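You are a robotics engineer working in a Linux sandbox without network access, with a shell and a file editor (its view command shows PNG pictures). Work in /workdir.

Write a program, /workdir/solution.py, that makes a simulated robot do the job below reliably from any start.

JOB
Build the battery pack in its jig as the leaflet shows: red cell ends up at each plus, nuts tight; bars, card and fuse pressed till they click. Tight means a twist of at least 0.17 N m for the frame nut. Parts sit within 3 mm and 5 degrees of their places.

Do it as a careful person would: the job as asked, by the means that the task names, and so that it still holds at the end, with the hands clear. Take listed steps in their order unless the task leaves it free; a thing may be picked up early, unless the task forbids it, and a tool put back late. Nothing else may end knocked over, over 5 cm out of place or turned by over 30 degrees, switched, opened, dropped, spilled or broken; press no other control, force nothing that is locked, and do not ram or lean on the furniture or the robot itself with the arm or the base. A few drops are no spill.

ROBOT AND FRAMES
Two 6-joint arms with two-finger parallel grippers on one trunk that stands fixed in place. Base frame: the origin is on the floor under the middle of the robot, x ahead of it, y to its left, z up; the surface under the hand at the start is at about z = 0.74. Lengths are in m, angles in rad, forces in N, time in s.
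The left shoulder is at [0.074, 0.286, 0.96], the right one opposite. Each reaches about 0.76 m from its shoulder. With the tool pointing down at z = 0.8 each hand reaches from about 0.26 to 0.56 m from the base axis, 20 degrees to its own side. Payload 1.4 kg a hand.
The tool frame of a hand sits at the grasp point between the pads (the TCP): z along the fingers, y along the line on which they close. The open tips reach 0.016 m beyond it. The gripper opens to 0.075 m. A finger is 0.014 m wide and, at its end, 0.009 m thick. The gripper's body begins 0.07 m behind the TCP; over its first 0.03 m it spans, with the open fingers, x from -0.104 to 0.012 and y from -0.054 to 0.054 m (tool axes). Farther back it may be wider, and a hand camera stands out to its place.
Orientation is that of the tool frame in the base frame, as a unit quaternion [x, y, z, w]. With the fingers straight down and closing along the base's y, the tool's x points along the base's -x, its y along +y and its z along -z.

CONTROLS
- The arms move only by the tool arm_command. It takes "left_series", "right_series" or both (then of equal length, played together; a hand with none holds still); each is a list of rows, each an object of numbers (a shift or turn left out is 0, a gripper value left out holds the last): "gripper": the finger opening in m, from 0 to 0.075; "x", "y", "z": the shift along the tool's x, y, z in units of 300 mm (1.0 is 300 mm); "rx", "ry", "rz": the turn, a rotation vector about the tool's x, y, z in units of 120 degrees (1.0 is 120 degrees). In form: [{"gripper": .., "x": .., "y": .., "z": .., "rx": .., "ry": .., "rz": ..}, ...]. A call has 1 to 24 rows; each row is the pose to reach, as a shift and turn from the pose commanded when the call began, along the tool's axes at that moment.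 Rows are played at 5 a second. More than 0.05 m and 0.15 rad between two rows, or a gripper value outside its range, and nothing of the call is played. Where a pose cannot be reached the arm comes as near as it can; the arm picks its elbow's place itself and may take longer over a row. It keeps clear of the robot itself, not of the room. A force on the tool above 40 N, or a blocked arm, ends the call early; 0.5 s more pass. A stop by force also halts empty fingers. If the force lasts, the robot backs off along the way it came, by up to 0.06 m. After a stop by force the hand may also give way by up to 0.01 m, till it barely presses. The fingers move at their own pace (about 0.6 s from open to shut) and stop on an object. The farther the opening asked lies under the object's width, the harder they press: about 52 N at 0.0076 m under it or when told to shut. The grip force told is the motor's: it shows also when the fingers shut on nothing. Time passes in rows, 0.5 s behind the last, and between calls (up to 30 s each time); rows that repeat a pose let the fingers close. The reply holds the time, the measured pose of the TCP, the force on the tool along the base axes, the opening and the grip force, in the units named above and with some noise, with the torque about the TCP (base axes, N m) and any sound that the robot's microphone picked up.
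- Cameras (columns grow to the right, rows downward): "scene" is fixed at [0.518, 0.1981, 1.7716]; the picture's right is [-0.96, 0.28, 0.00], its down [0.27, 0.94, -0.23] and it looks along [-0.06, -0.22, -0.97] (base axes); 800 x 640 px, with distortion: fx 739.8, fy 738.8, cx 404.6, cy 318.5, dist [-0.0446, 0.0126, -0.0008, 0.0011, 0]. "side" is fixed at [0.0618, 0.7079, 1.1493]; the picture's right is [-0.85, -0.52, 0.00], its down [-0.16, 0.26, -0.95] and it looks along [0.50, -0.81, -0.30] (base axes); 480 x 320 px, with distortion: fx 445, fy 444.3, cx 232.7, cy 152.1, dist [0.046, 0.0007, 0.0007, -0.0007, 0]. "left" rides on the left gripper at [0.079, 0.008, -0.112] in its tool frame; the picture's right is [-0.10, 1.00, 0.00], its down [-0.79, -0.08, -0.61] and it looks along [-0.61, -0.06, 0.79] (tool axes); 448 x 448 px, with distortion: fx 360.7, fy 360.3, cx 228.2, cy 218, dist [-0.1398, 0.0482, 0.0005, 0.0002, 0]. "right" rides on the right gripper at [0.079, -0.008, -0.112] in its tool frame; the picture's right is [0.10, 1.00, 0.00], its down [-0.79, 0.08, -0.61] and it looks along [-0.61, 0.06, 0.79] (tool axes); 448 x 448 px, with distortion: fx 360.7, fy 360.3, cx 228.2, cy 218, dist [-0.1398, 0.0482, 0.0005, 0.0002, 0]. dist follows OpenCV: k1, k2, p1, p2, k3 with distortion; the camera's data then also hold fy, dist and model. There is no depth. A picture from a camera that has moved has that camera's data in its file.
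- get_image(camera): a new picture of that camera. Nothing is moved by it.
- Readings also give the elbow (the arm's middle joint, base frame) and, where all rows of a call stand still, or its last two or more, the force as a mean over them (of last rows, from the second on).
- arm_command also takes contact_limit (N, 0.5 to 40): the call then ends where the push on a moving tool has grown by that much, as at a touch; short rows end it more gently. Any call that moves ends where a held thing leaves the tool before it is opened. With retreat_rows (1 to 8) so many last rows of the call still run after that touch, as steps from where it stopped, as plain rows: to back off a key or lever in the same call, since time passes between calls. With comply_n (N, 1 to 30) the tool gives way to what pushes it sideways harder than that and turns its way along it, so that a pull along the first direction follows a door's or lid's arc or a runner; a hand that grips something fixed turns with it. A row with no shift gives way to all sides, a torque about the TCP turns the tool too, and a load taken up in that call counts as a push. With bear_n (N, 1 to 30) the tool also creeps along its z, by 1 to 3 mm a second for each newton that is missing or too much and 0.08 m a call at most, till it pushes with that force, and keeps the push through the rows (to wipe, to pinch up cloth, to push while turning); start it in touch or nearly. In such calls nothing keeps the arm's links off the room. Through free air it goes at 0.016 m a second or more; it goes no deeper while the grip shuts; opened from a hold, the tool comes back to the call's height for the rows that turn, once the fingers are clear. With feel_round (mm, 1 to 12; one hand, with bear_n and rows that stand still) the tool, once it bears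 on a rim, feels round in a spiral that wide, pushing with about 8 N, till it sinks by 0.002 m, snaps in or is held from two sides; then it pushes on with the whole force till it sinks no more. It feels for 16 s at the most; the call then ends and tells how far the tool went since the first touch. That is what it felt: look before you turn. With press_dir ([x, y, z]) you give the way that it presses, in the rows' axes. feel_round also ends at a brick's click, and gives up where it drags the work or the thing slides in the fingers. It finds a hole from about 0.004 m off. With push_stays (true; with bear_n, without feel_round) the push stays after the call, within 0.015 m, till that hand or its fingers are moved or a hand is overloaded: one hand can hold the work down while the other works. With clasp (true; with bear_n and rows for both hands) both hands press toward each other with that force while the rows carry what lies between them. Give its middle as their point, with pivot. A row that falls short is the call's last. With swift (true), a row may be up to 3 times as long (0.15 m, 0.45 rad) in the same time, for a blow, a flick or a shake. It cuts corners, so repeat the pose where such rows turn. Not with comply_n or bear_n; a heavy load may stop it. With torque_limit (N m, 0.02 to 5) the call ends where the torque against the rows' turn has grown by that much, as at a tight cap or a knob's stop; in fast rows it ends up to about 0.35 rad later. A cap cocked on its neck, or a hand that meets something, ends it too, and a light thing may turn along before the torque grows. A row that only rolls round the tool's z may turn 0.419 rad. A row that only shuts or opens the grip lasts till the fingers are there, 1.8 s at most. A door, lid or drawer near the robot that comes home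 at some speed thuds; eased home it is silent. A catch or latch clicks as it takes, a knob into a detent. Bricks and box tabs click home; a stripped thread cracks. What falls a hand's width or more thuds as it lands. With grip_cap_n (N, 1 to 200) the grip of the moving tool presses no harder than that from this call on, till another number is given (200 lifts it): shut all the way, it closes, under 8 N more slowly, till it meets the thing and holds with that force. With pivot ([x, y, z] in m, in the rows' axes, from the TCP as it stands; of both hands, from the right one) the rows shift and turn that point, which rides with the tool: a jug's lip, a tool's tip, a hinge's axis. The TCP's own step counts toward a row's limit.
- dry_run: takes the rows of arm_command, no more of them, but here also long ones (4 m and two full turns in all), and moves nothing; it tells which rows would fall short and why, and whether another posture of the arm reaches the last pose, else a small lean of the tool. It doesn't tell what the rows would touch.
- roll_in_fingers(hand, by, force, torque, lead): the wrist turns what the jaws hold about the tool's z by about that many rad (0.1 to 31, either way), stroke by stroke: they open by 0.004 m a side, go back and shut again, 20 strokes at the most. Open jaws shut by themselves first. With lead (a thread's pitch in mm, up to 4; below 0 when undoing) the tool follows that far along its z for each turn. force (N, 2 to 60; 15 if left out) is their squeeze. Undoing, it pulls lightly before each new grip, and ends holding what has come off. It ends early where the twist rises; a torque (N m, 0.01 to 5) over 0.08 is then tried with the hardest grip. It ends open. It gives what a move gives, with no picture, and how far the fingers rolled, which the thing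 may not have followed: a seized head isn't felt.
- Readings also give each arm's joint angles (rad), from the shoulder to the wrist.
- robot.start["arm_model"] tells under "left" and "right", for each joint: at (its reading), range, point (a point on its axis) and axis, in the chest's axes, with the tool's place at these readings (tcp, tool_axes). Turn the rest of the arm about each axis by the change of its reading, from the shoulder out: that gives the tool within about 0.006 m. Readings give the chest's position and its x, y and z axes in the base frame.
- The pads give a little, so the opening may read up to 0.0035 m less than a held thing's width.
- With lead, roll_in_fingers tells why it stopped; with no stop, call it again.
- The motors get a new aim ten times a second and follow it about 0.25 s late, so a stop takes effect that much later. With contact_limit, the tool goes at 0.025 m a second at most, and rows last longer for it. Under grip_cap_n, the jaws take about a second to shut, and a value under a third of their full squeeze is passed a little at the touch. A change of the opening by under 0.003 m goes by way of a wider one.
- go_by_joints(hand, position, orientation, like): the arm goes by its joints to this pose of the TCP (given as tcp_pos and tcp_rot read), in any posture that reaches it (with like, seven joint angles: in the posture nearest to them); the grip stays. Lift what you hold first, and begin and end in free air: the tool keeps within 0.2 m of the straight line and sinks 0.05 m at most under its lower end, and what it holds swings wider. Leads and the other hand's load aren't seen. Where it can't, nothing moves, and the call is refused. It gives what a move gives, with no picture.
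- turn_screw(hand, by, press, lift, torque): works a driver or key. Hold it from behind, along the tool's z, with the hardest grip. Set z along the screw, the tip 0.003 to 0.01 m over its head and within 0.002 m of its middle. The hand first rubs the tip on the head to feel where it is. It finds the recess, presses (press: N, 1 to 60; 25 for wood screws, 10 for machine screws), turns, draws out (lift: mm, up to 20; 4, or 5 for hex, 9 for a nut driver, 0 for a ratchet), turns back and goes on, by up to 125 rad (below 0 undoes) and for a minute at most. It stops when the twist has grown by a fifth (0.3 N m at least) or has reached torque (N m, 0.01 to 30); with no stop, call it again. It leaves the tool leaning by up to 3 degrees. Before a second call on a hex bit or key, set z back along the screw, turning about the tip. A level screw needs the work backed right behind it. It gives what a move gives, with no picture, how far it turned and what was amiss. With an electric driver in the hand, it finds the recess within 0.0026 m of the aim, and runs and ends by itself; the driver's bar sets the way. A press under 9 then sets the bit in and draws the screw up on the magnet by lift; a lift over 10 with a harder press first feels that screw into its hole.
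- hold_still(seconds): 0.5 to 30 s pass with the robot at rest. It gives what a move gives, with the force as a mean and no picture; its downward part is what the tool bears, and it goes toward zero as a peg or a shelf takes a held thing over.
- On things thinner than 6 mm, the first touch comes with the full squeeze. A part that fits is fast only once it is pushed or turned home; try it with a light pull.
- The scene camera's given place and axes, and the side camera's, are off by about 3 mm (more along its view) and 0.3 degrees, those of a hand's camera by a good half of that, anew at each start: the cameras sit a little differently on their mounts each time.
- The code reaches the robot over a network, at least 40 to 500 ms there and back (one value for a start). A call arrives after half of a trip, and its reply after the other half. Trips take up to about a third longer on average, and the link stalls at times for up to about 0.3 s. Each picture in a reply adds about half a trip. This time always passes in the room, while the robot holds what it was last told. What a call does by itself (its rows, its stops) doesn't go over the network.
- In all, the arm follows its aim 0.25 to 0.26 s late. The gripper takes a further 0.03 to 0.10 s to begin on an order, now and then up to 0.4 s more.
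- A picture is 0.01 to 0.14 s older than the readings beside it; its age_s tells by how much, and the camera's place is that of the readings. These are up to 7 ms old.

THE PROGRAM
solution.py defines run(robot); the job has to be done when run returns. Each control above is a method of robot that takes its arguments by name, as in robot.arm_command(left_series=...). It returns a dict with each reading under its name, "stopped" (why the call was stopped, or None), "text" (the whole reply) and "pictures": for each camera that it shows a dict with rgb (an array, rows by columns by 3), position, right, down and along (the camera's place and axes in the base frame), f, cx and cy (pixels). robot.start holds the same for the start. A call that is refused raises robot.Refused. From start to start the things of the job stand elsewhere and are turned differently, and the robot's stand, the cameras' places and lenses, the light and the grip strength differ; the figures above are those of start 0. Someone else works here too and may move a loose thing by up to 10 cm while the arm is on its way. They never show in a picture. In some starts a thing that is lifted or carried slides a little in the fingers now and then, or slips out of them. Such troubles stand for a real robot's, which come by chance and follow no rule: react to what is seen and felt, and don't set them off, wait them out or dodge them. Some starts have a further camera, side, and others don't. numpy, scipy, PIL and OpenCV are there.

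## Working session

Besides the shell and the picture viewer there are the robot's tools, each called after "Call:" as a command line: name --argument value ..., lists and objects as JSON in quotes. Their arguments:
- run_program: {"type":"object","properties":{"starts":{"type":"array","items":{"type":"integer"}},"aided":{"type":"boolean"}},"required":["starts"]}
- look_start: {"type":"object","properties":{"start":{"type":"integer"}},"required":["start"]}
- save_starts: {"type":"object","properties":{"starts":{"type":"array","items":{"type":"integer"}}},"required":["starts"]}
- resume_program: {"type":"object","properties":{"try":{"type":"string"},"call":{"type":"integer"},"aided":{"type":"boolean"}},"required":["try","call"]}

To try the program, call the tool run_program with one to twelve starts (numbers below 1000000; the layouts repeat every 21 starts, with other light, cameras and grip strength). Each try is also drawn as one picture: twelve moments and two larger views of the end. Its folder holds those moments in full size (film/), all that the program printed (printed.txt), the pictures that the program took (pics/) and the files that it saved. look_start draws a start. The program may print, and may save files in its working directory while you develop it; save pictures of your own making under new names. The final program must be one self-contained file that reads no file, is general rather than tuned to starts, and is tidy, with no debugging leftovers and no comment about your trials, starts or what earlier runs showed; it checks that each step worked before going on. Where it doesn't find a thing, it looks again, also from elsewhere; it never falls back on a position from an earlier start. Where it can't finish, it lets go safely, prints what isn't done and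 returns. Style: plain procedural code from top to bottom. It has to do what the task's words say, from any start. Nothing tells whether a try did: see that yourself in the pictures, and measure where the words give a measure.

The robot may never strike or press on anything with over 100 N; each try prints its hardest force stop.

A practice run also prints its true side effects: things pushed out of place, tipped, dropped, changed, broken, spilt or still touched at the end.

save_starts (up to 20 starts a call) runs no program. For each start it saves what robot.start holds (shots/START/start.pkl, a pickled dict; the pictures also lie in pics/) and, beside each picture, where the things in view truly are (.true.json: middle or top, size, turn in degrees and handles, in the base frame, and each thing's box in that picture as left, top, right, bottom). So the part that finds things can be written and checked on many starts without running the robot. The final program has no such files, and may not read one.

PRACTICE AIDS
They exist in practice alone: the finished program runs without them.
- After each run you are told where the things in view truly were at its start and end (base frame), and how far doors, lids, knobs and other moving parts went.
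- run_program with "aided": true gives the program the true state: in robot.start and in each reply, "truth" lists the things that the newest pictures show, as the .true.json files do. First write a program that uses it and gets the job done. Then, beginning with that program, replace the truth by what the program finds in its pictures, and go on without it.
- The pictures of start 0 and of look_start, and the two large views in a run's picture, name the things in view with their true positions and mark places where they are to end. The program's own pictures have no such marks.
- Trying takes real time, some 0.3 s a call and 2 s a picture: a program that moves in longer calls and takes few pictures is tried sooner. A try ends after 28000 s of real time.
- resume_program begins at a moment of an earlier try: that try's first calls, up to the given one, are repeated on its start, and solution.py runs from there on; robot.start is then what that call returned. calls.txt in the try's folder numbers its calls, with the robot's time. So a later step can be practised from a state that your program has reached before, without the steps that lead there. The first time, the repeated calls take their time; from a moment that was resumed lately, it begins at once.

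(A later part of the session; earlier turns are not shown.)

View /workdir/runs/014_start9/film.png

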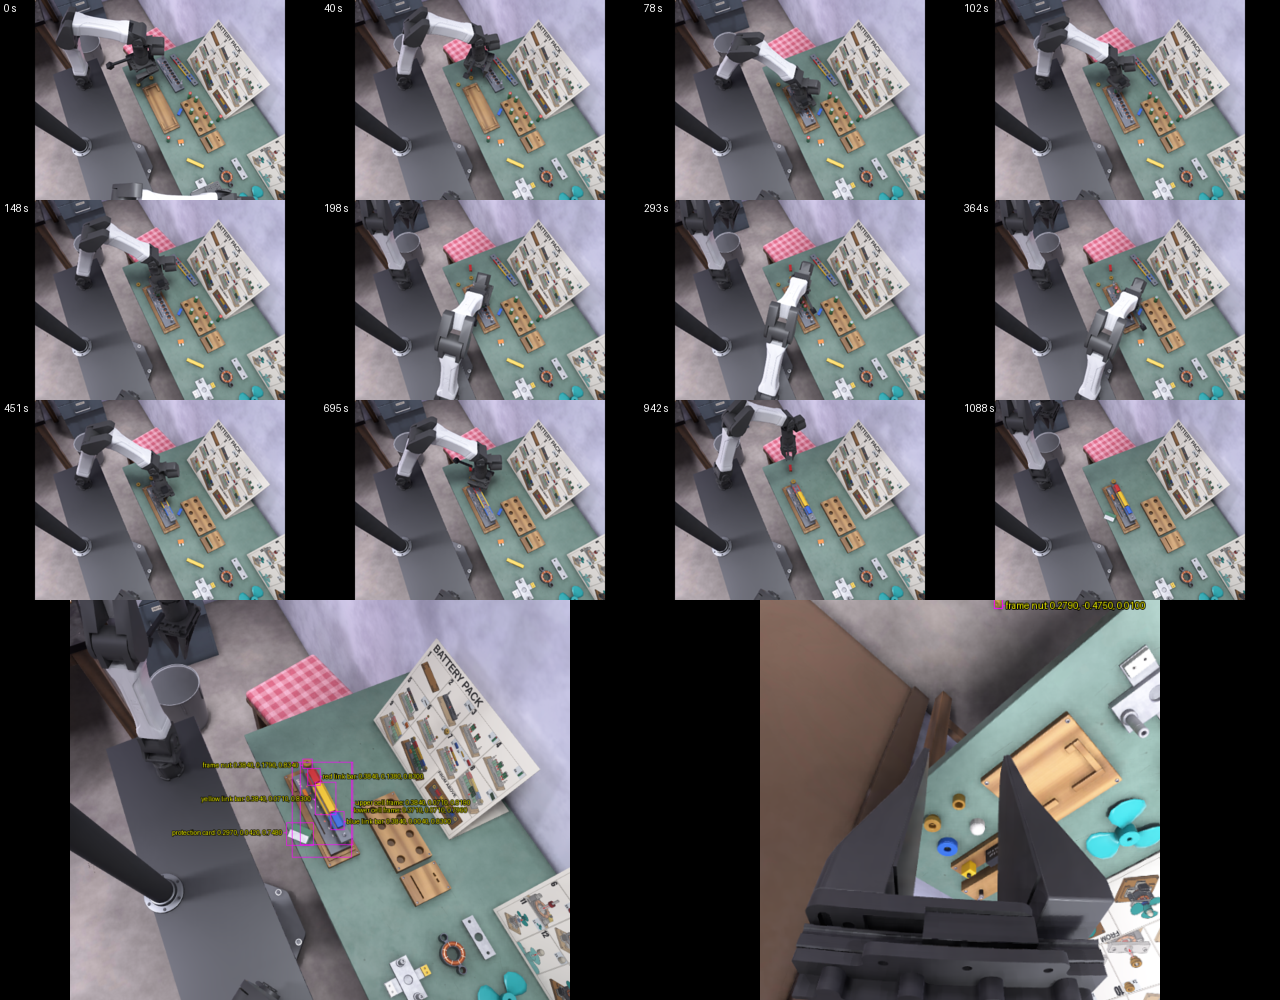

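```bash
cd /workdir; ls; wc -l src/*.py dev/*.py; cat build.py; cat src/a_geom.py src/col.py
```

```text
ba0.py
ba1.py
ba2.py
build.py
c1.py
collect.py
d1.py
d2.py
dev
e1.py
e2.py
e3.py
e4.py
e5.py
ex.py
fit.py
g1.py
g2.py
k1.py
k2.py
k3.py
kin.py
lg.sh
lib.py
mod.py
p1.py
p2.py
pics
q.py
runs
sh.py
shots
solution.py
src
st.py
start0
t1.py
t2.py
t3.py
t4.py
t5.py
u.py
v
   79 src/a_geom.py
  151 src/b_parts.py
  181 src/c_filter.py
    5 src/col.py
  268 src/d_vision.py
  255 src/e_find.py
  228 src/f_plan.py
  140 src/g_move.py
   22 src/h_seats.py
   78 src/i_look.py
   99 src/j_skills.py
   26 dev/dry.py
   61 dev/hooks.py
    9 dev/run1.py
   33 dev/servo.py
 1635 total
import sys,glob,os
parts=['a_geom','col']+sorted(os.path.basename(p)[:-3] for p in glob.glob('/workdir/src/[b-y]_*.py'))
text=''.join(open(f'/workdir/src/{p}.py').read() for p in parts if os.path.exists(f'/workdir/src/{p}.py'))
for extra in sys.argv[1:]: text+='\n\n'+open(extra).read()
open('/workdir/solution.py','w').write(text.rstrip()+'\n')
print(len(text.splitlines()),'lines')
"""Builds the battery pack in its jig, step by step as the leaflet shows.

Every part has a small edge-and-colour model. One Kalman filter holds the poses of the parts
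together with the errors of the arms and cameras, and each picture updates it. A planner picks
the hand and the grasp for each part, by way of the table where one grasp will not do.
Lengths are in mm and angles in rad, unless a name says otherwise.
"""
from functools import cache
from types import SimpleNamespace as Record

import cv2
import numpy as np
from scipy.spatial.transform import Rotation

cv2.setNumThreads(1)
DEG = np.pi / 180
world = Record()


class Trouble(Exception):
    """A step did not work out."""


# ---------------------------------------------------------------- poses

def pose(at=(0, 0, 0), turn=(0, 0, 0)):
    matrix = np.eye(4)
    matrix[:3, :3] = cv2.Rodrigues(np.array(turn, float))[0]
    matrix[:3, 3] = at
    return matrix


def pose_of_axes(axes, at):
    u, _, vt = np.linalg.svd(np.transpose(axes))
    matrix = pose(at)
    matrix[:3, :3] = u @ vt
    return matrix


def moved(matrix, step):
    return matrix @ pose(step[:3], step[3:])


def offset(a, b):
    """The shift and turn that lead from pose a to pose b, in a's axes."""
    step = np.linalg.inv(a) @ b
    return np.r_[step[:3, 3], Rotation.from_matrix(step[:3, :3]).as_rotvec()]


def apply(matrix, points):
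    return np.asarray(points) @ matrix[:3, :3].T + matrix[:3, 3]


def adjoint(matrix):
    """Turns a small motion given in this frame into one given in the outer frame."""
    turn = matrix[:3, :3]
    return np.block([[turn, np.cross(matrix[:3, 3], turn.T).T], [np.zeros((3, 3)), turn]])


def raised(matrix, height):
    return pose((0, 0, height)) @ matrix


def pointing_down(at, yaw=0.0, pitch=0.0):
    return pose(at, (0, 0, yaw)) @ pose(turn=(0, np.pi - pitch, 0))


def length(vectors):
    return np.linalg.norm(vectors, axis=-1)


def lattice(*axes):
    return np.stack(np.meshgrid(*axes, indexing="ij"), -1).reshape(-1, len(axes))


def evenly(low, high, step):
    count = max(1, round((high - low) / step))
    return low + (np.arange(count) + 0.5) * (high - low) / count

COLOURS = {"wood": ((0.26, 0.40), 0.08, 0.45), "grey": ((-0.02, -0.13), 0.07, 0.3),
           "green": ((-0.7, 0.05), 0.15, 0.55), "board": ((-0.6, 0.08), 0.15, 0.45), "red": ((1.1, 0.5), 0.16, 0.4), "yellow": ((0.15, 0.8), 0.11, 0.5),
           "blue": ((-0.33, -0.9), 0.16, 0.5), "orange": ((0.5, 0.68), 0.11, 0.55), "brass": ((0.2, 0.65), 0.09, 0.7),
           "silver": ((-0.03, -0.1), 0.07, 0.1)}
TABLE_RGB = np.float32([108, 125, 118])
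```

```bash
cd /workdir; cat src/b_parts.py src/c_filter.py
```

```text
# ---------------------------------------------------------------- the parts
# A part is made of boxes and upright rods; x is its depth, y its length, z = 0 its underside.
# Very thin ones are prints and hole rims.

def box(x, y, z, colour=None):
    low, high = np.array([np.sort(s) if np.ndim(s) else (-s, s) for s in (x, y, z)], float).T
    return Record(low=low, high=high, colour=colour, round=False)


def rod(x, y, radius, z, colour=None):
    solid = box((x - radius, x + radius), (y - radius, y + radius), z, colour)
    solid.round = True
    return solid


def skin(level):
    return level - 0.1, level + 0.1


def screws(x, y, level):
    return [rod(a * x, b * y, 2.6, skin(level)) for a in BOTH for b in BOTH]


def bar(half, colour):
    return [box(7.85, half, (6.3, 15.5), colour), box(3.5, half - 5, (0, 6.3), "hidden")]


def cell(*top):
    return [rod(0, 0, 8.9, (0, 63.8), "green"), *top]


BOTH = (-1, 1)
ROW = 12.4
POCKETS = [77 - 22 * i for i in range(8)]
POSTS = (106.5, -106.5)
RACK_HOLES = [(a * 27.3, y) for a in BOTH for y in (-75, -25, 25, 75)]
SOLIDS = {
    "jig": [box(44.3, 143.3, (0, 10.5), "wood"), *screws(38.5, 137.7, 10.5)]
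    + [box(37.2, (b * 122.5, b * 130.4), (10.5, 17.3), "wood") for b in BOTH]
    + [box((a * 29.3, a * 37.2), (b * 85, b * 122.5), (10.5, 17.3), "wood") for a in BOTH for b in BOTH],
    "cell rack": [box(49.7, 99.4, (0, 21.4), "wood"), *screws(44.7, 93.4, 21.4)]
    + [rod(x, y, 10.6, skin(21.4)) for x, y in RACK_HOLES],
    "card rack": [box(49.6, 39.7, (0, 16.5), "wood"), *screws(44.6, 33.7, 16.5)]
    + [box((27.3, 31.1), (b * 3.0, b * 12.6), skin(16.5)) for b in BOTH] + [box((-26.9, -23.1), 31.4, skin(16.5))],
    "holder": [box(27.8, 120.5, (0, 17.4), "grey"), box((-20.7, -17.7), (-64.9, -3.7), skin(17.4))]
    + [box((-20.6, -17.8), (y - 4.3, y + 4.3), skin(17.4)) for y in (41.5, 57.4)]
    + [rod(ROW, y, 9.4, skin(17.4)) for y in POCKETS]
    + [rod(ROW, y, 6.3, (17.4, 60), "grey") for y in POSTS]
    + [rod(ROW, y, 2.9, (60, 86.8)) for y in POSTS],
    "frame": [box(15.1, 120.2, (0, 12.15), "grey")]
    + [rod(0, y, 4.8, skin(12.15)) for y in POCKETS] + [rod(0, y, 3.6, skin(12.15)) for y in POSTS]
    + [box((a * 10.7, a * 15.2), y, skin(12.15), colour) for a in BOTH
       for y, colour in (((46, 86), "red"), (42, "yellow"), ((-86, -46), "blue"))]
    + [box(skin(a * 15.1), y, (0, 12.15), colour) for a in BOTH
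       for y, colour in (((46, 86), "red"), (42, "yellow"), ((-86, -46), "blue"))],
    "plus cell": cell(rod(0, 0, 7.8, skin(63.8), "red"), rod(0, 0, 3.2, skin(63.9)),
                      rod(0, 0, 8.95, (57.0, 62.0), "red")),
    "minus cell": cell(rod(0, 0, 7.5, skin(63.8), "silver")),
    "nut": [rod(0, 0, 11.4, (0, 15.1), "brass"), rod(0, 0, 3.8, skin(15.1))],
    "blue bar": bar(19.5, "blue"),
    "yellow bar": bar(42, "yellow"),
    "red bar": bar(19.5, "red"),
    "card": [box(0.8, 29.6, (0, 38.0), "board"), box((0.8, 3.3), 27.0, (16.0, 36.5), "silver")]
    + [box((-2.6, -0.8), (b * low, b * high), (18.5, 28.5)) for b in BOTH for low, high in ((3.7, 11.8), (16.1, 24.2))],
    "fuse": [box(3.9, 14.15, (10.8, 30.2), "orange")]
    + [box(0.45, (b * 4.6, b * 11.3), (0, 10.8), "silver") for b in BOTH],
}


def is_round(kind):
    return kind.endswith(("cell", "nut"))


def is_print(solid):
    return min(solid.high - solid.low) < 0.5


def outline_of(solid):
    """The corners of a solid's cross-section."""
    middle, half = (solid.high + solid.low)[:2] / 2, (solid.high - solid.low)[:2] / 2
    if not solid.round:
        return middle + half * np.array([(-1, -1), (1, -1), (1, 1), (-1, 1)])
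    angles = np.arange(24) * np.pi / 12
    return middle + 1.005 * half * np.c_[np.cos(angles), np.sin(angles)]


def is_inside(solid, points, margin):
    away = np.abs(points - (solid.high + solid.low) / 2) / ((solid.high - solid.low) / 2 + margin)
    return (away.max(1) < 1) & ((length(away[:, :2]) < 1) | (not solid.round))


def edges_of(solid, step):
    """Rows of point, direction times length, the two face normals, and 1 if it is only a contour."""
    rows, up = [], np.array([0, 0, 1.0])
    size = solid.high - solid.low
    ring = np.c_[outline_of(solid), np.zeros(24 if solid.round else 4)]
    sides = np.roll(ring, -1, 0) - ring
    normals = np.cross(sides, up) / length(sides)[:, None]

    def line(start, along, face, other, contour=0):
        parts = evenly(0, 1, step / length(along))
        rows.extend(np.r_[start + part * along, along / len(parts), face, other, contour] for part in parts)

    for i, (corner, side) in enumerate(zip(ring, sides)):
        if length(side) > 1 or solid.round:
            line(corner + solid.high[2] * up, side, up, normals[i])
            if size[2] > 1:
                line(corner + solid.low[2] * up, side, -up, normals[i])
        if size[2] > 1:
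            line(corner + solid.low[2] * up, size[2] * up, normals[i - 1], normals[i], solid.round)
    return np.array(rows)


def faces_of(solid, step):
    """Rows of point and normal, spread over the surface."""
    rows = []
    for axis in (2,) if solid.round else (0, 1, 2):
        for sign, level in ((-1, solid.low[axis]), (1, solid.high[axis])):
            spans = [[level] if k == axis else evenly(solid.low[k], solid.high[k], step) for k in range(3)]
            rows += [np.r_[point, sign * np.eye(3)[axis]] for point in lattice(*spans)]
    if solid.round and not is_print(solid):
        ring = outline_of(solid)[::2]
        normals = (ring - ring.mean(0)) / length(ring - ring.mean(0))[:, None]
        rows += [np.r_[point, z, normal, 0] for point, normal in zip(0.99 * ring + 0.01 * ring.mean(0), normals)
                 for z in evenly(solid.low[2], solid.high[2], step)]
    rows = np.array(rows)
    return rows[is_inside(solid, rows[:, :3], 0.01)]


@cache
def shape_of(kind):
    solids = SOLIDS[kind]
    corners = [np.array([(*xy, z) for xy in outline_of(s) for z in (s.low[2], s.high[2])]) for s in solids]
    low, high = np.vstack(corners).min(0), np.vstack(corners).max(0)
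    step = 2 if length(high - low) < 100 else 3.5
    probes, colours = [], []
    for solid in solids:
        if solid.colour in COLOURS:
            rows = faces_of(solid, step)
            for other in solids:
                if other is not solid:
                    rows = rows[~is_inside(other, rows[:, :3] + 0.05 * rows[:, 3:], 0)]
            probes.append(rows)
            colours += [list(COLOURS).index(solid.colour)] * len(rows)
    return Record(edges=np.vstack([edges_of(s, step) for s in solids if s.colour != "hidden"]),
                  probes=np.vstack(probes), colours=np.array(colours),
                  solids=[s for s in solids if not is_print(s)],
                  corners=[c for c, s in zip(corners, solids) if not is_print(s)],
                  middle=(low + high) / 2, radius=length(high - low) / 2)


# ---------------------------------------------------------------- the arms

# Cross-sections of a finger in the tool frame: its far edge x, its thickness, and z.
FINGER = [(-4.6, 2.5, 15.3), (-17.8, 5.2, 0.7), (-29, 7.4, -12.3), (-55, 18.7, -39.5), (-94, 25, -55), (-94, 28, -63)]
FINGER_BACK = 6.4
FINGER_OUTLINE = np.array([(-41.1, 1.7, -25.2), (-17.8, 0.1, 0.7), (-4.6, 0.1, 15.2), (5.3, 0.2, 15.4),
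                           (6.5, 2.4, 14.8), (6.1, 3.7, 9.5), (6.3, 7.4, -12.3), (6.5, 18.7, -39.5)])


def hand_blocks(gap):
    """The fingers, body, motor, boom and camera of a hand, each as eight corners in the tool frame."""
    blocks = []
    for side in BOTH:
        cuts = [lattice([z], (x, FINGER_BACK), side * (gap / 2 + np.array([0, thick]))) for x, thick, z in FINGER]
        blocks += [np.roll(np.vstack(pair), -1, 1) for pair in zip(cuts, cuts[1:])]
    camera = apply(pose((79, 0, -112), (0, -0.66, 0)), lattice((-12, 12), (-21, 21), (-23, 0)))
    return blocks + [lattice((-98, 8), (-54, 54), (-100, -63)), lattice((-76, -10), (-33, 33), (-205, -100)),
                     lattice((-10, 79), (-14, 14), (-129, -115)), camera]


def chain(arm, joints):
    """The tool's pose at these joint angles, and the motion that each joint gives it."""
    link, motions = np.eye(4), []
    for axis, point, angle in zip(arm.axes, arm.points, joints - arm.at):
        along = link[:3, :3] @ axis
        motions.append(np.r_[np.cross(apply(link, point), along), along])
        link = link @ pose(point, axis * angle) @ pose(-point)
    return link @ arm.tool, np.transpose(motions)


def bends(arm, tools):
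    """The angles between the links that bring the tool to each of these poses."""
    shoulder, upper, fore, neck = arm.links
    x, y, height = np.moveaxis(tools[..., :3, :3] @ arm.wrist + tools[..., :3, 3] - arm.foot, -1, 0)
    swing = np.arctan2(y, x)
    cos, sin = np.cos(swing)[..., None], np.sin(swing)[..., None]
    outward = cos * tools[..., 0, :3] + sin * tools[..., 1, :3]
    sideways = cos * tools[..., 1, :3] - sin * tools[..., 0, :3]
    lean = np.arctan2(outward[..., 2], -tools[..., 2, 2])
    hinge = np.cos(lean)[..., None] * outward + np.sin(lean)[..., None] * tools[..., 2, :3]
    out, up = np.hypot(x, y) - shoulder - neck * np.sin(lean), height + neck * np.cos(lean)
    elbow = np.arccos(np.clip((out ** 2 + up ** 2 - upper ** 2 - fore ** 2) / (2 * upper * fore), -1, 1))
    lift = np.arctan2(out, up) - np.arctan2(fore * np.sin(elbow), upper + fore * np.cos(elbow))
    return np.stack([swing, lift, elbow, np.pi - lean - lift - elbow, np.arcsin(np.clip(sideways[..., 2], -1, 1)),
                     np.arctan2(hinge[..., 1], -hinge[..., 0])], -1)


def joints_for(arm, tools):
    return arm.at + arm.signs * (bends(arm, tools) - arm.bends)


def read_pose(reply, name):
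    return pose(1000 * np.array(reply[name + "_tcp_pos"]), Rotation.from_quat(reply[name + "_tcp_rot"]).as_rotvec())


def camera_pose(picture):
    return pose_of_axes([picture["right"], picture["down"], picture["along"]], 1000 * np.array(picture["position"]))


def add_arm(name, side, start):
    model = start["arm_model"][name]
    used = [i for i, axis in enumerate(model["axis"]) if any(axis)]
    chest = pose_of_axes(start["chest axes"], 1000 * np.array(start["chest position"]))
    axes = np.array(model["axis"])[used] @ chest[:3, :3].T
    points = apply(chest, 1000 * np.array(model["point"])[used])
    tool = chest @ pose_of_axes(model["tool_axes"], 1000 * np.array(model["tcp"]))
    wrist = points[5] + axes[5] * ((points[4] - points[5]) @ axes[5])
    arm = Record(name=name, kind="arm", side=side, axes=axes / length(axes)[:, None], points=points, tool=tool,
                 at=np.array(model["at"])[used], limits=np.array(model["range"])[used].T,
                 foot=np.r_[points[0, :2], points[1, 2]], wrist=apply(np.linalg.inv(tool), wrist),
                 links=(length((points[1] - points[0])[:2]), *length(np.diff([*points[1:4], wrist], axis=0))),
                 read=read_pose(start, name), gap=1000 * start[name + "_finger_gap"], slot=new_slot(18), held=None)
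    arm.bends = bends(arm, tool)
    arm.signs = np.sign([(bends(arm, chain(arm, arm.at + 0.01 * e)[0]) - arm.bends) @ e for e in np.eye(6)])
    usual = pointing_down((400, side * 100, 820))
    arm.usual = joints_for(arm, usual)
    world.spread[arm.slot, arm.slot] = np.diag(np.repeat([0.045, 0.012, PLAY], 6) ** 2)
    arm.base = add_node(None, pose(arm.foot), [25] * 3 + [0.02] * 3)
    arm.mount = np.linalg.inv(arm.read) @ camera_pose(start["pictures"][name])
    arm.camera = add_node(arm, arm.mount, [2] * 3 + [0.004] * 3, balance=None)
    slope = (np.linalg.inv(adjoint(usual)) @ locate_hand(arm, usual)[1])[:3]
    correct(slope, np.zeros(3), 8.0 ** 2 * np.eye(3), 1e3 * np.eye(3))
    return arm


# ---------------------------------------------------------------- the filter
# A node is a pose on a parent: the table, a hand or another part. An arm has an offset, a gain
# and some play at each joint, which tell where its hand truly is when it is read somewhere.

STATES = 192
PLAY = 0.003


def new_slot(size):
    world.used += size
    return slice(world.used - size, world.used)


def add_node(parent, local, doubt, kind="node", **fields):
    node = Record(slot=new_slot(6), kind=kind, **fields)
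    world.nodes.append(node)
    settle(node, parent, local, doubt)
    return node


def settle(node, parent, local, doubt, about=None):
    """Puts a node on a parent anew, forgetting what was known of it."""
    node.parent, node.local = parent, local
    world.spread[node.slot] = world.spread[:, node.slot] = 0
    loosen(node, doubt, about)


def loosen(node, doubt, about=None):
    """Adds doubt along and round the parent's axes, about a point that is given in them."""
    if about is None:
        about = apply(node.local, node.shape.middle if hasattr(node, "shape") else np.zeros(3))
    root = adjoint(np.linalg.inv(node.local) @ pose(about)) * doubt
    root[5] *= not is_round(node.kind)
    world.spread[node.slot, node.slot] += root @ root.T


def locate_hand(arm, read):
    joints = joints_for(arm, read)
    zero, gain, play = world.state[arm.slot].reshape(3, 6)
    tool, motions = chain(arm, joints + zero + gain * (joints - arm.usual) + play)
    base, slope = locate(arm.base)
    base = base @ pose(-arm.foot)
    slope[:, arm.slot] = adjoint(base) @ np.hstack([motions, motions * (joints - arm.usual), motions])
    return base @ tool, slope


def locate(node):
    """A node's pose in the base frame, and how it moves with the filter's states."""
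    if node is None:
        return np.eye(4), np.zeros((6, STATES))
    if node.kind == "arm":
        return locate_hand(node, node.read)
    place, slope = locate(node.parent)
    place = place @ node.local
    slope[:, node.slot] += adjoint(place)
    return place, slope


def where(node):
    return locate(node)[0]


def joints_to_reach(arm, targets):
    """The joint angles that the arm reads when its hand is truly at each of these poses."""
    zero, gain, play = world.state[arm.slot].reshape(3, 6)
    joints = joints_for(arm, pose(arm.foot) @ np.linalg.inv(arm.base.local) @ targets)
    return (joints - zero - play + gain * arm.usual) / (1 + gain)


def reading_for(arm, target):
    return chain(arm, joints_to_reach(arm, target))[0]


def note_pose(arm, read):
    """Takes a new reading. The play in the joints is the less known the farther they have moved."""
    keep = np.exp(-np.abs(joints_for(arm, read) - joints_for(arm, arm.read)).max() / 0.25)
    play = slice(arm.slot.stop - 6, arm.slot.stop)
    world.state[play] *= keep
    world.spread[play] *= keep
    world.spread[:, play] *= keep
    world.spread[play, play] += (1 - keep ** 2) * PLAY ** 2 * np.eye(6)
    arm.read = read


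def correct(slope, found, floor, weight):
    """Takes in a best fit that was found with the prior slope . spread . slope' + floor and this information."""
    link = world.spread @ slope.T
    prior = slope @ link + floor
    world.state += link @ np.linalg.solve(prior, found)
    world.spread -= link @ np.linalg.solve(np.eye(len(found)) + weight @ prior, weight) @ link.T
    world.spread = (world.spread + world.spread.T) / 2
    for node in world.nodes:
        node.local = moved(node.local, world.state[node.slot])
        world.state[node.slot] = 0
```

```bash
cd /workdir; cat src/d_vision.py
```

```text
# ---------------------------------------------------------------- pictures

def project(shot, points):
    """Pixels of points that are given in the camera's axes."""
    depth = np.maximum(points[..., 2], 5)
    x, y = points[..., 0] / depth, points[..., 1] / depth
    k1, k2, p1, p2, k3 = shot.dist
    r2 = np.minimum(x * x + y * y, 1.5)
    scale = 1 + r2 * (k1 + r2 * (k2 + r2 * k3))
    bent = [x * scale + 2 * p1 * x * y + p2 * (r2 + 2 * x * x), y * scale + p1 * (r2 + 2 * y * y) + 2 * p2 * x * y]
    return np.stack(bent, -1) * shot.focus + shot.centre


def pixels_of(shot, points):
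    return project(shot, apply(np.linalg.inv(where(shot.camera)), points))


def sample(image, pixels, outside=0):
    """The image at a grid of pixels (rows by columns by 2)."""
    return cv2.remap(image, np.float32(pixels), None, cv2.INTER_LINEAR, borderValue=(outside,) * 4)


def blur(image, width):
    return cv2.GaussianBlur(image, (0, 0), width)


def fill(mask, pixels, value=1):
    cv2.fillConvexPoly(mask, cv2.convexHull(np.int32(np.round(np.clip(pixels, -9999, 9999)))), value)


def tint_of(rgb):
    """Red against green, and yellow against blue, whatever the brightness."""
    red, green, blue = np.moveaxis(rgb, -1, 0)
    return np.stack([red - green, (red + green) / 2 - blue], -1) / (rgb.mean(-1, keepdims=True) + 12)


def likeness(tint, colour):
    """From 0 to 1: how like a colour these tints are. Glare may have washed it out."""
    middle, width, palest = COLOURS[colour]
    middle = np.float32(middle)
    strength = np.clip(tint @ middle / (middle @ middle), palest, 1.25)[..., None]
    return np.exp(-0.5 * ((tint - strength * middle) ** 2).sum(-1) / width ** 2)


def gradients(rgb):
    smooth = blur(rgb, 0.6)
    return [cv2.Sobel(smooth, cv2.CV_32F, dx, 1 - dx, ksize=1) / 2 for dx in (1, 0)]


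def edge_field(rgb):
    """Each pixel's edge as a vector at twice its angle, near 1 long where it is clear."""
    gx, gy = gradients(rgb)
    xx, yy, xy = (gx * gx).sum(2), (gy * gy).sum(2), (gx * gy).sum(2)
    faint = (0.05 * blur(rgb.mean(2), 2) + 3) ** 2
    return np.dstack([xx - yy, 2 * xy]) / (xx + yy + faint)[..., None]


def robot_mask(shot):
    """Where the robot hides the view."""
    mask = np.zeros(shot.rgb.shape[:2], np.uint8)
    for arm in world.arms:
        if shot.camera is arm.camera:
            for block in hand_blocks(arm.gap)[:-3]:
                fill(mask, project(shot, apply(np.linalg.inv(arm.camera.local), block)))
        elif shot.camera is world.scene:
            hand, joints = where(arm), bends(arm, arm.read)
            for block in hand_blocks(arm.gap):
                fill(mask, pixels_of(shot, apply(hand, block + 8 * np.sign(block - block.mean(0)))))
            leans = np.cumsum(np.r_[0, joints[1:4]]) + (np.pi / 2, 0, 0, 0)
            links = np.c_[np.outer(np.sin(leans), (np.cos(joints[0]), np.sin(joints[0]))), np.cos(leans)]
            knots = arm.foot + np.cumsum(links * np.array(arm.links)[:, None], 0)
            for ends in zip(knots, knots[1:]):
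                fill(mask, pixels_of(shot, np.vstack([end + 50 * lattice(BOTH, BOTH, BOTH) for end in ends])))
    return cv2.dilate(mask, np.ones((7, 7), np.uint8))


def white_balance(shot):
    """The gains that give the table, which is the greenest of the wide surfaces, its usual colour."""
    pixels = pixels_of(shot, lattice(np.arange(330, 630, 5), np.arange(-300, 300, 5), [table_level()]))[None]
    colours = sample(blur(shot.rgb, 1), pixels)[sample(shot.mask, pixels, 1) == 0]
    redness = tint_of(colours)[:, 0]
    gains = TABLE_RGB / np.median(colours[redness <= np.percentile(redness, 30)], 0)
    return np.float32(gains / gains.mean())


def develop(picture, camera):
    """Works out from a picture all that the fits need."""
    rgb = np.float32(picture["rgb"])
    shot = Record(camera=camera, rgb=rgb, dist=picture.get("dist", np.zeros(5)), gradients=gradients(rgb),
                  focus=np.array([picture["f"], picture.get("fy", picture["f"])]),
                  centre=np.array([picture["cx"], picture["cy"]]), field=edge_field(rgb), likeness={})
    shot.mask = robot_mask(shot)
    if camera.balance is None:
        camera.balance = white_balance(shot)
    shot.tint = tint_of(blur(rgb, 0.7) * camera.balance)
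    shot.glare = blur(np.float32(np.sort(rgb, 2)[..., 1] > 235), 0.7)
    return shot


def colour_map(shot, index):
    if index not in shot.likeness:
        shot.likeness[index] = np.maximum(likeness(shot.tint, list(COLOURS)[index]), 0.5 * shot.glare)
    return shot.likeness[index]


# ---------------------------------------------------------------- fitting parts to a picture

def is_hidden(eye, points, blockers):
    """Which points lie behind a solid of one of these (shape, pose) pairs."""
    hidden = np.zeros(len(points), bool)
    rays = (points - eye) / length(points - eye)[:, None]
    for shape, place in blockers:
        middle = apply(place, shape.middle) - eye
        near = np.flatnonzero(middle @ middle - (rays @ middle) ** 2 < shape.radius ** 2)
        if not len(near):
            continue
        start = apply(np.linalg.inv(place), eye)
        ray = (points[near] - eye) @ place[:3, :3] + 1e-9
        for solid in shape.solids:
            a, b = (solid.low + 0.3 - start) / ray, (solid.high - 0.3 - start) / ray
            enter, leave = np.minimum(a, b).max(1), np.maximum(a, b).min(1)
            if solid.round:
                away, radius = start[:2] - (solid.low + solid.high)[:2] / 2, (solid.high - solid.low)[0] / 2 - 0.3
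                square, dot = (ray[:, :2] ** 2).sum(1), ray[:, :2] @ away
                half = np.sqrt(np.maximum(dot ** 2 - square * (away @ away - radius ** 2), 0))
                enter, leave = np.maximum(enter, (-dot - half) / square), np.minimum(leave, (half - dot) / square)
            hidden[near] |= np.maximum(enter, 0) < np.minimum(leave, 1)
    return hidden


def facing_edges(shape, place, eye):
    """The edge samples of a shape that face the eye, as rows of point and direction."""
    toward = apply(np.linalg.inv(place), eye) - shape.edges[:, :3]
    a, b = ((toward * shape.edges[:, k:k + 3]).sum(1) > 0 for k in (6, 9))
    rows = shape.edges[np.where(shape.edges[:, 12] > 0, a != b, a | b)]
    return np.c_[apply(place, rows[:, :3]), rows[:, 3:6] @ place[:3, :3].T]


def in_sight(shot, camera, subjects, blockers):
    """The edge samples and colour probes of these (shape, pose) pairs that a camera at this pose sees."""
    edges, probes, colours, eye = [], [], [], camera[:3, 3]
    for shape, place in subjects:
        edges.append(facing_edges(shape, place, eye))
        toward = apply(np.linalg.inv(place), eye) - shape.probes[:, :3]
        facing = np.flatnonzero((toward * shape.probes[:, 3:]).sum(1) > 0.4 * length(toward))
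        facing = facing[np.random.default_rng(0).permutation(len(facing))[:150]]
        probes.append(apply(place, shape.probes[facing, :3]))
        colours.append(shape.colours[facing])
    edges, probes, colours = np.vstack(edges), np.vstack(probes), np.concatenate(colours)
    points = np.vstack([edges[:, :3], probes])
    local = apply(np.linalg.inv(camera), points)
    pixels = project(shot, local)
    seen = (length(local[:, :2]) < 1.1 * local[:, 2]) & (sample(shot.mask, pixels[None], 1)[0] == 0)
    seen &= ((pixels > 4) & (pixels < np.array(shot.mask.shape[::-1]) - 5)).all(1)
    seen[seen] = ~is_hidden(eye, points[seen], blockers)
    on_edge, on_face = seen[:len(edges)], seen[len(edges):]
    return Record(edges=edges[on_edge], probes=probes[on_face], colours=colours[on_face], share=on_edge.mean())


def flow(shot, view, points):
    """The pixels of points, and how they move with a small motion of the frame they are given in."""
    pixels = project(shot, apply(view, points))
    shifts = np.stack([project(shot, apply(view, points + 0.01 * e)) - pixels for e in np.eye(3)], -1) / 0.01
    return pixels, np.concatenate([shifts, np.cross(points[:, None], shifts)], -1)


def edge_flow(shot, view, edges):
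    """As flow, with each sample's normal and length in the picture."""
    pixels, slopes = flow(shot, view, edges[:, :3])
    along = np.einsum("nij,nj->ni", slopes[..., :3], edges[:, 3:])
    size = length(along) + 1e-9
    return pixels, slopes, along[:, ::-1] * (1, -1) / size[:, None], size


def rough_search(shot, view, sight, prior):
    """The motion within the prior that best lays the model over the picture's edges and colours."""
    pixels, slopes, normals, size = edge_flow(shot, view, sight.edges[::len(sight.edges) // 250 + 1])
    doubled = np.float32(np.c_[normals[:, 0] ** 2 - normals[:, 1] ** 2, 2 * normals.prod(1)] * size[:, None] / size.sum())
    every = len(sight.probes) // 80 + 1
    spots, spot_slopes = flow(shot, view, sight.probes[::every])
    colours = sight.colours[::every]
    root = np.linalg.cholesky(prior)
    _, widths, modes = np.linalg.svd((slopes @ root).reshape(-1, 6) / np.sqrt(len(pixels)), full_matrices=False)
    modes, best, reach = root @ modes.T / widths, np.zeros(6), 3 * widths
    while reach[0] > 1.6:
        step = 1.5
        while np.prod(2 * (reach // step) + 1) > 5000:
            step *= 1.15
        tries = best + lattice(*[np.arange(-n, n + 1) * step for n in reach // step])
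        motions = np.float32(tries @ modes.T)
        moved_pixels = (motions @ np.float32(slopes).reshape(-1, 6).T).reshape(len(tries), -1, 2) + np.float32(pixels)
        score = sample(blur(shot.field, 0.5 * step), moved_pixels).reshape(len(tries), -1) @ doubled.ravel()
        score *= max(1, step / 2.5)
        for colour in set(colours):
            moved_spots = spots[colours == colour] + np.einsum("nij,tj->tni", spot_slopes[colours == colour], motions)
            score += 0.5 * sample(colour_map(shot, colour), moved_spots).sum(1) / len(spots)
        best = tries[np.argmax(score - 0.006 * ((tries / widths) ** 2).sum(1))]
        reach = np.minimum(reach, step if step > 1.5 else 0)
    return modes @ best


def nearest_edges(shot, pixels, normals, reach):
    """How far along its normal each sample finds an edge in the picture, and how clear that is (0 to 1)."""
    steps = np.arange(-reach - 0.5, reach + 0.6, 0.5)
    line = pixels[:, None] + normals[:, None] * steps[:, None]
    aside = (normals[:, ::-1] * (1, -1))[:, None]
    gx, gy = (sum(sample(image, line + k * aside) for k in (-1, 0, 1)) / 3 for image in shot.gradients)
    nx, ny = normals.T[:, :, None, None]
    across, along = length(gx * nx + gy * ny), length(gx * ny - gy * nx)
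    faint = 0.02 * sample(shot.rgb, line).mean((1, 2))[:, None] + 2
    inner = across[:, 1:-1]
    peak = (inner >= across[:, :-2]) & (inner > across[:, 2:]) & (inner > faint) & (inner > 1.5 * along[:, 1:-1])
    merit = peak * np.sqrt(np.minimum(inner, 30)) * np.exp(-(steps[1:-1] / reach) ** 2)
    best = merit.argmax(1) + 1
    a, b, c = (across[np.arange(len(pixels)), best + k] for k in (-1, 0, 1))
    clarity = (merit.max(1) > 0) * np.minimum(0.4 * b / faint[:, 0], 1)
    return steps[best] + 0.25 * (a - c) / np.minimum(a - 2 * b + c, -1e-6), clarity


def fine_search(shot, view, edges, prior, motion):
    """Draws the model's edges onto the picture's: the motion, its information and the share that fits."""
    stiffness = np.linalg.inv(prior)
    for reach in (3, 2.5, 2):
        pixels, slopes, normals, size = edge_flow(shot, moved(view, motion), edges)
        misses, found = nearest_edges(shot, pixels, normals, reach)
        rows, worth, step = np.einsum("ni,nij->nj", normals, slopes), np.minimum(size, 6) / 3, np.zeros(6)
        for _ in range(4):
            weights = worth * found / (1 + ((misses - rows @ step) * 2.5 / reach) ** 2) ** 2
            weight = rows.T @ (rows * weights[:, None])
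            step = np.linalg.solve(weight + stiffness, rows.T @ (weights * misses) - stiffness @ motion)
        motion = motion + step
    return motion, weight, np.average(found * (np.abs(misses - rows @ step) < 1), weights=worth)


def fit(shot, subjects, blockers, prior):
    """Fits (shape, pose) pairs to a picture as one body. The motion is given in the first one's frame."""
    into = np.linalg.inv(subjects[0][1])
    subjects, blockers = ([(shape, into @ place) for shape, place in pairs] for pairs in (subjects, blockers))
    camera = into @ where(shot.camera)
    view = np.linalg.inv(camera)
    sight = in_sight(shot, camera, subjects, subjects + blockers)
    if len(sight.edges) < 15:
        return None
    motion = rough_search(shot, view, sight, prior)
    sight = in_sight(shot, np.linalg.inv(moved(view, motion)), subjects, subjects + blockers)
    if len(sight.edges) < 15 or len(sight.probes) < 4:
        return None
    motion, weight, support = fine_search(shot, view, sight.edges, prior, motion)
    spots = project(shot, apply(moved(view, motion), sight.probes))[None]
    colour = np.mean([sample(colour_map(shot, k), spots[:, sight.colours == k]).mean() for k in set(sight.colours)])
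    return Record(motion=motion, weight=weight, support=support, colour=colour, share=sight.share,
                  quality=support + 0.6 * colour)


def relative_slope(node, camera):
    """How a node moves against the camera, in its own axes, with the filter's states."""
    place, slope = locate(node)
    return np.linalg.inv(adjoint(place)) @ (slope - locate(camera)[1])


def known(*left_out):
    return [thing for thing in world.things if thing.found and not any(thing is other for other in left_out)]


def placed(things):
    return [(thing.shape, where(thing)) for thing in things]
```

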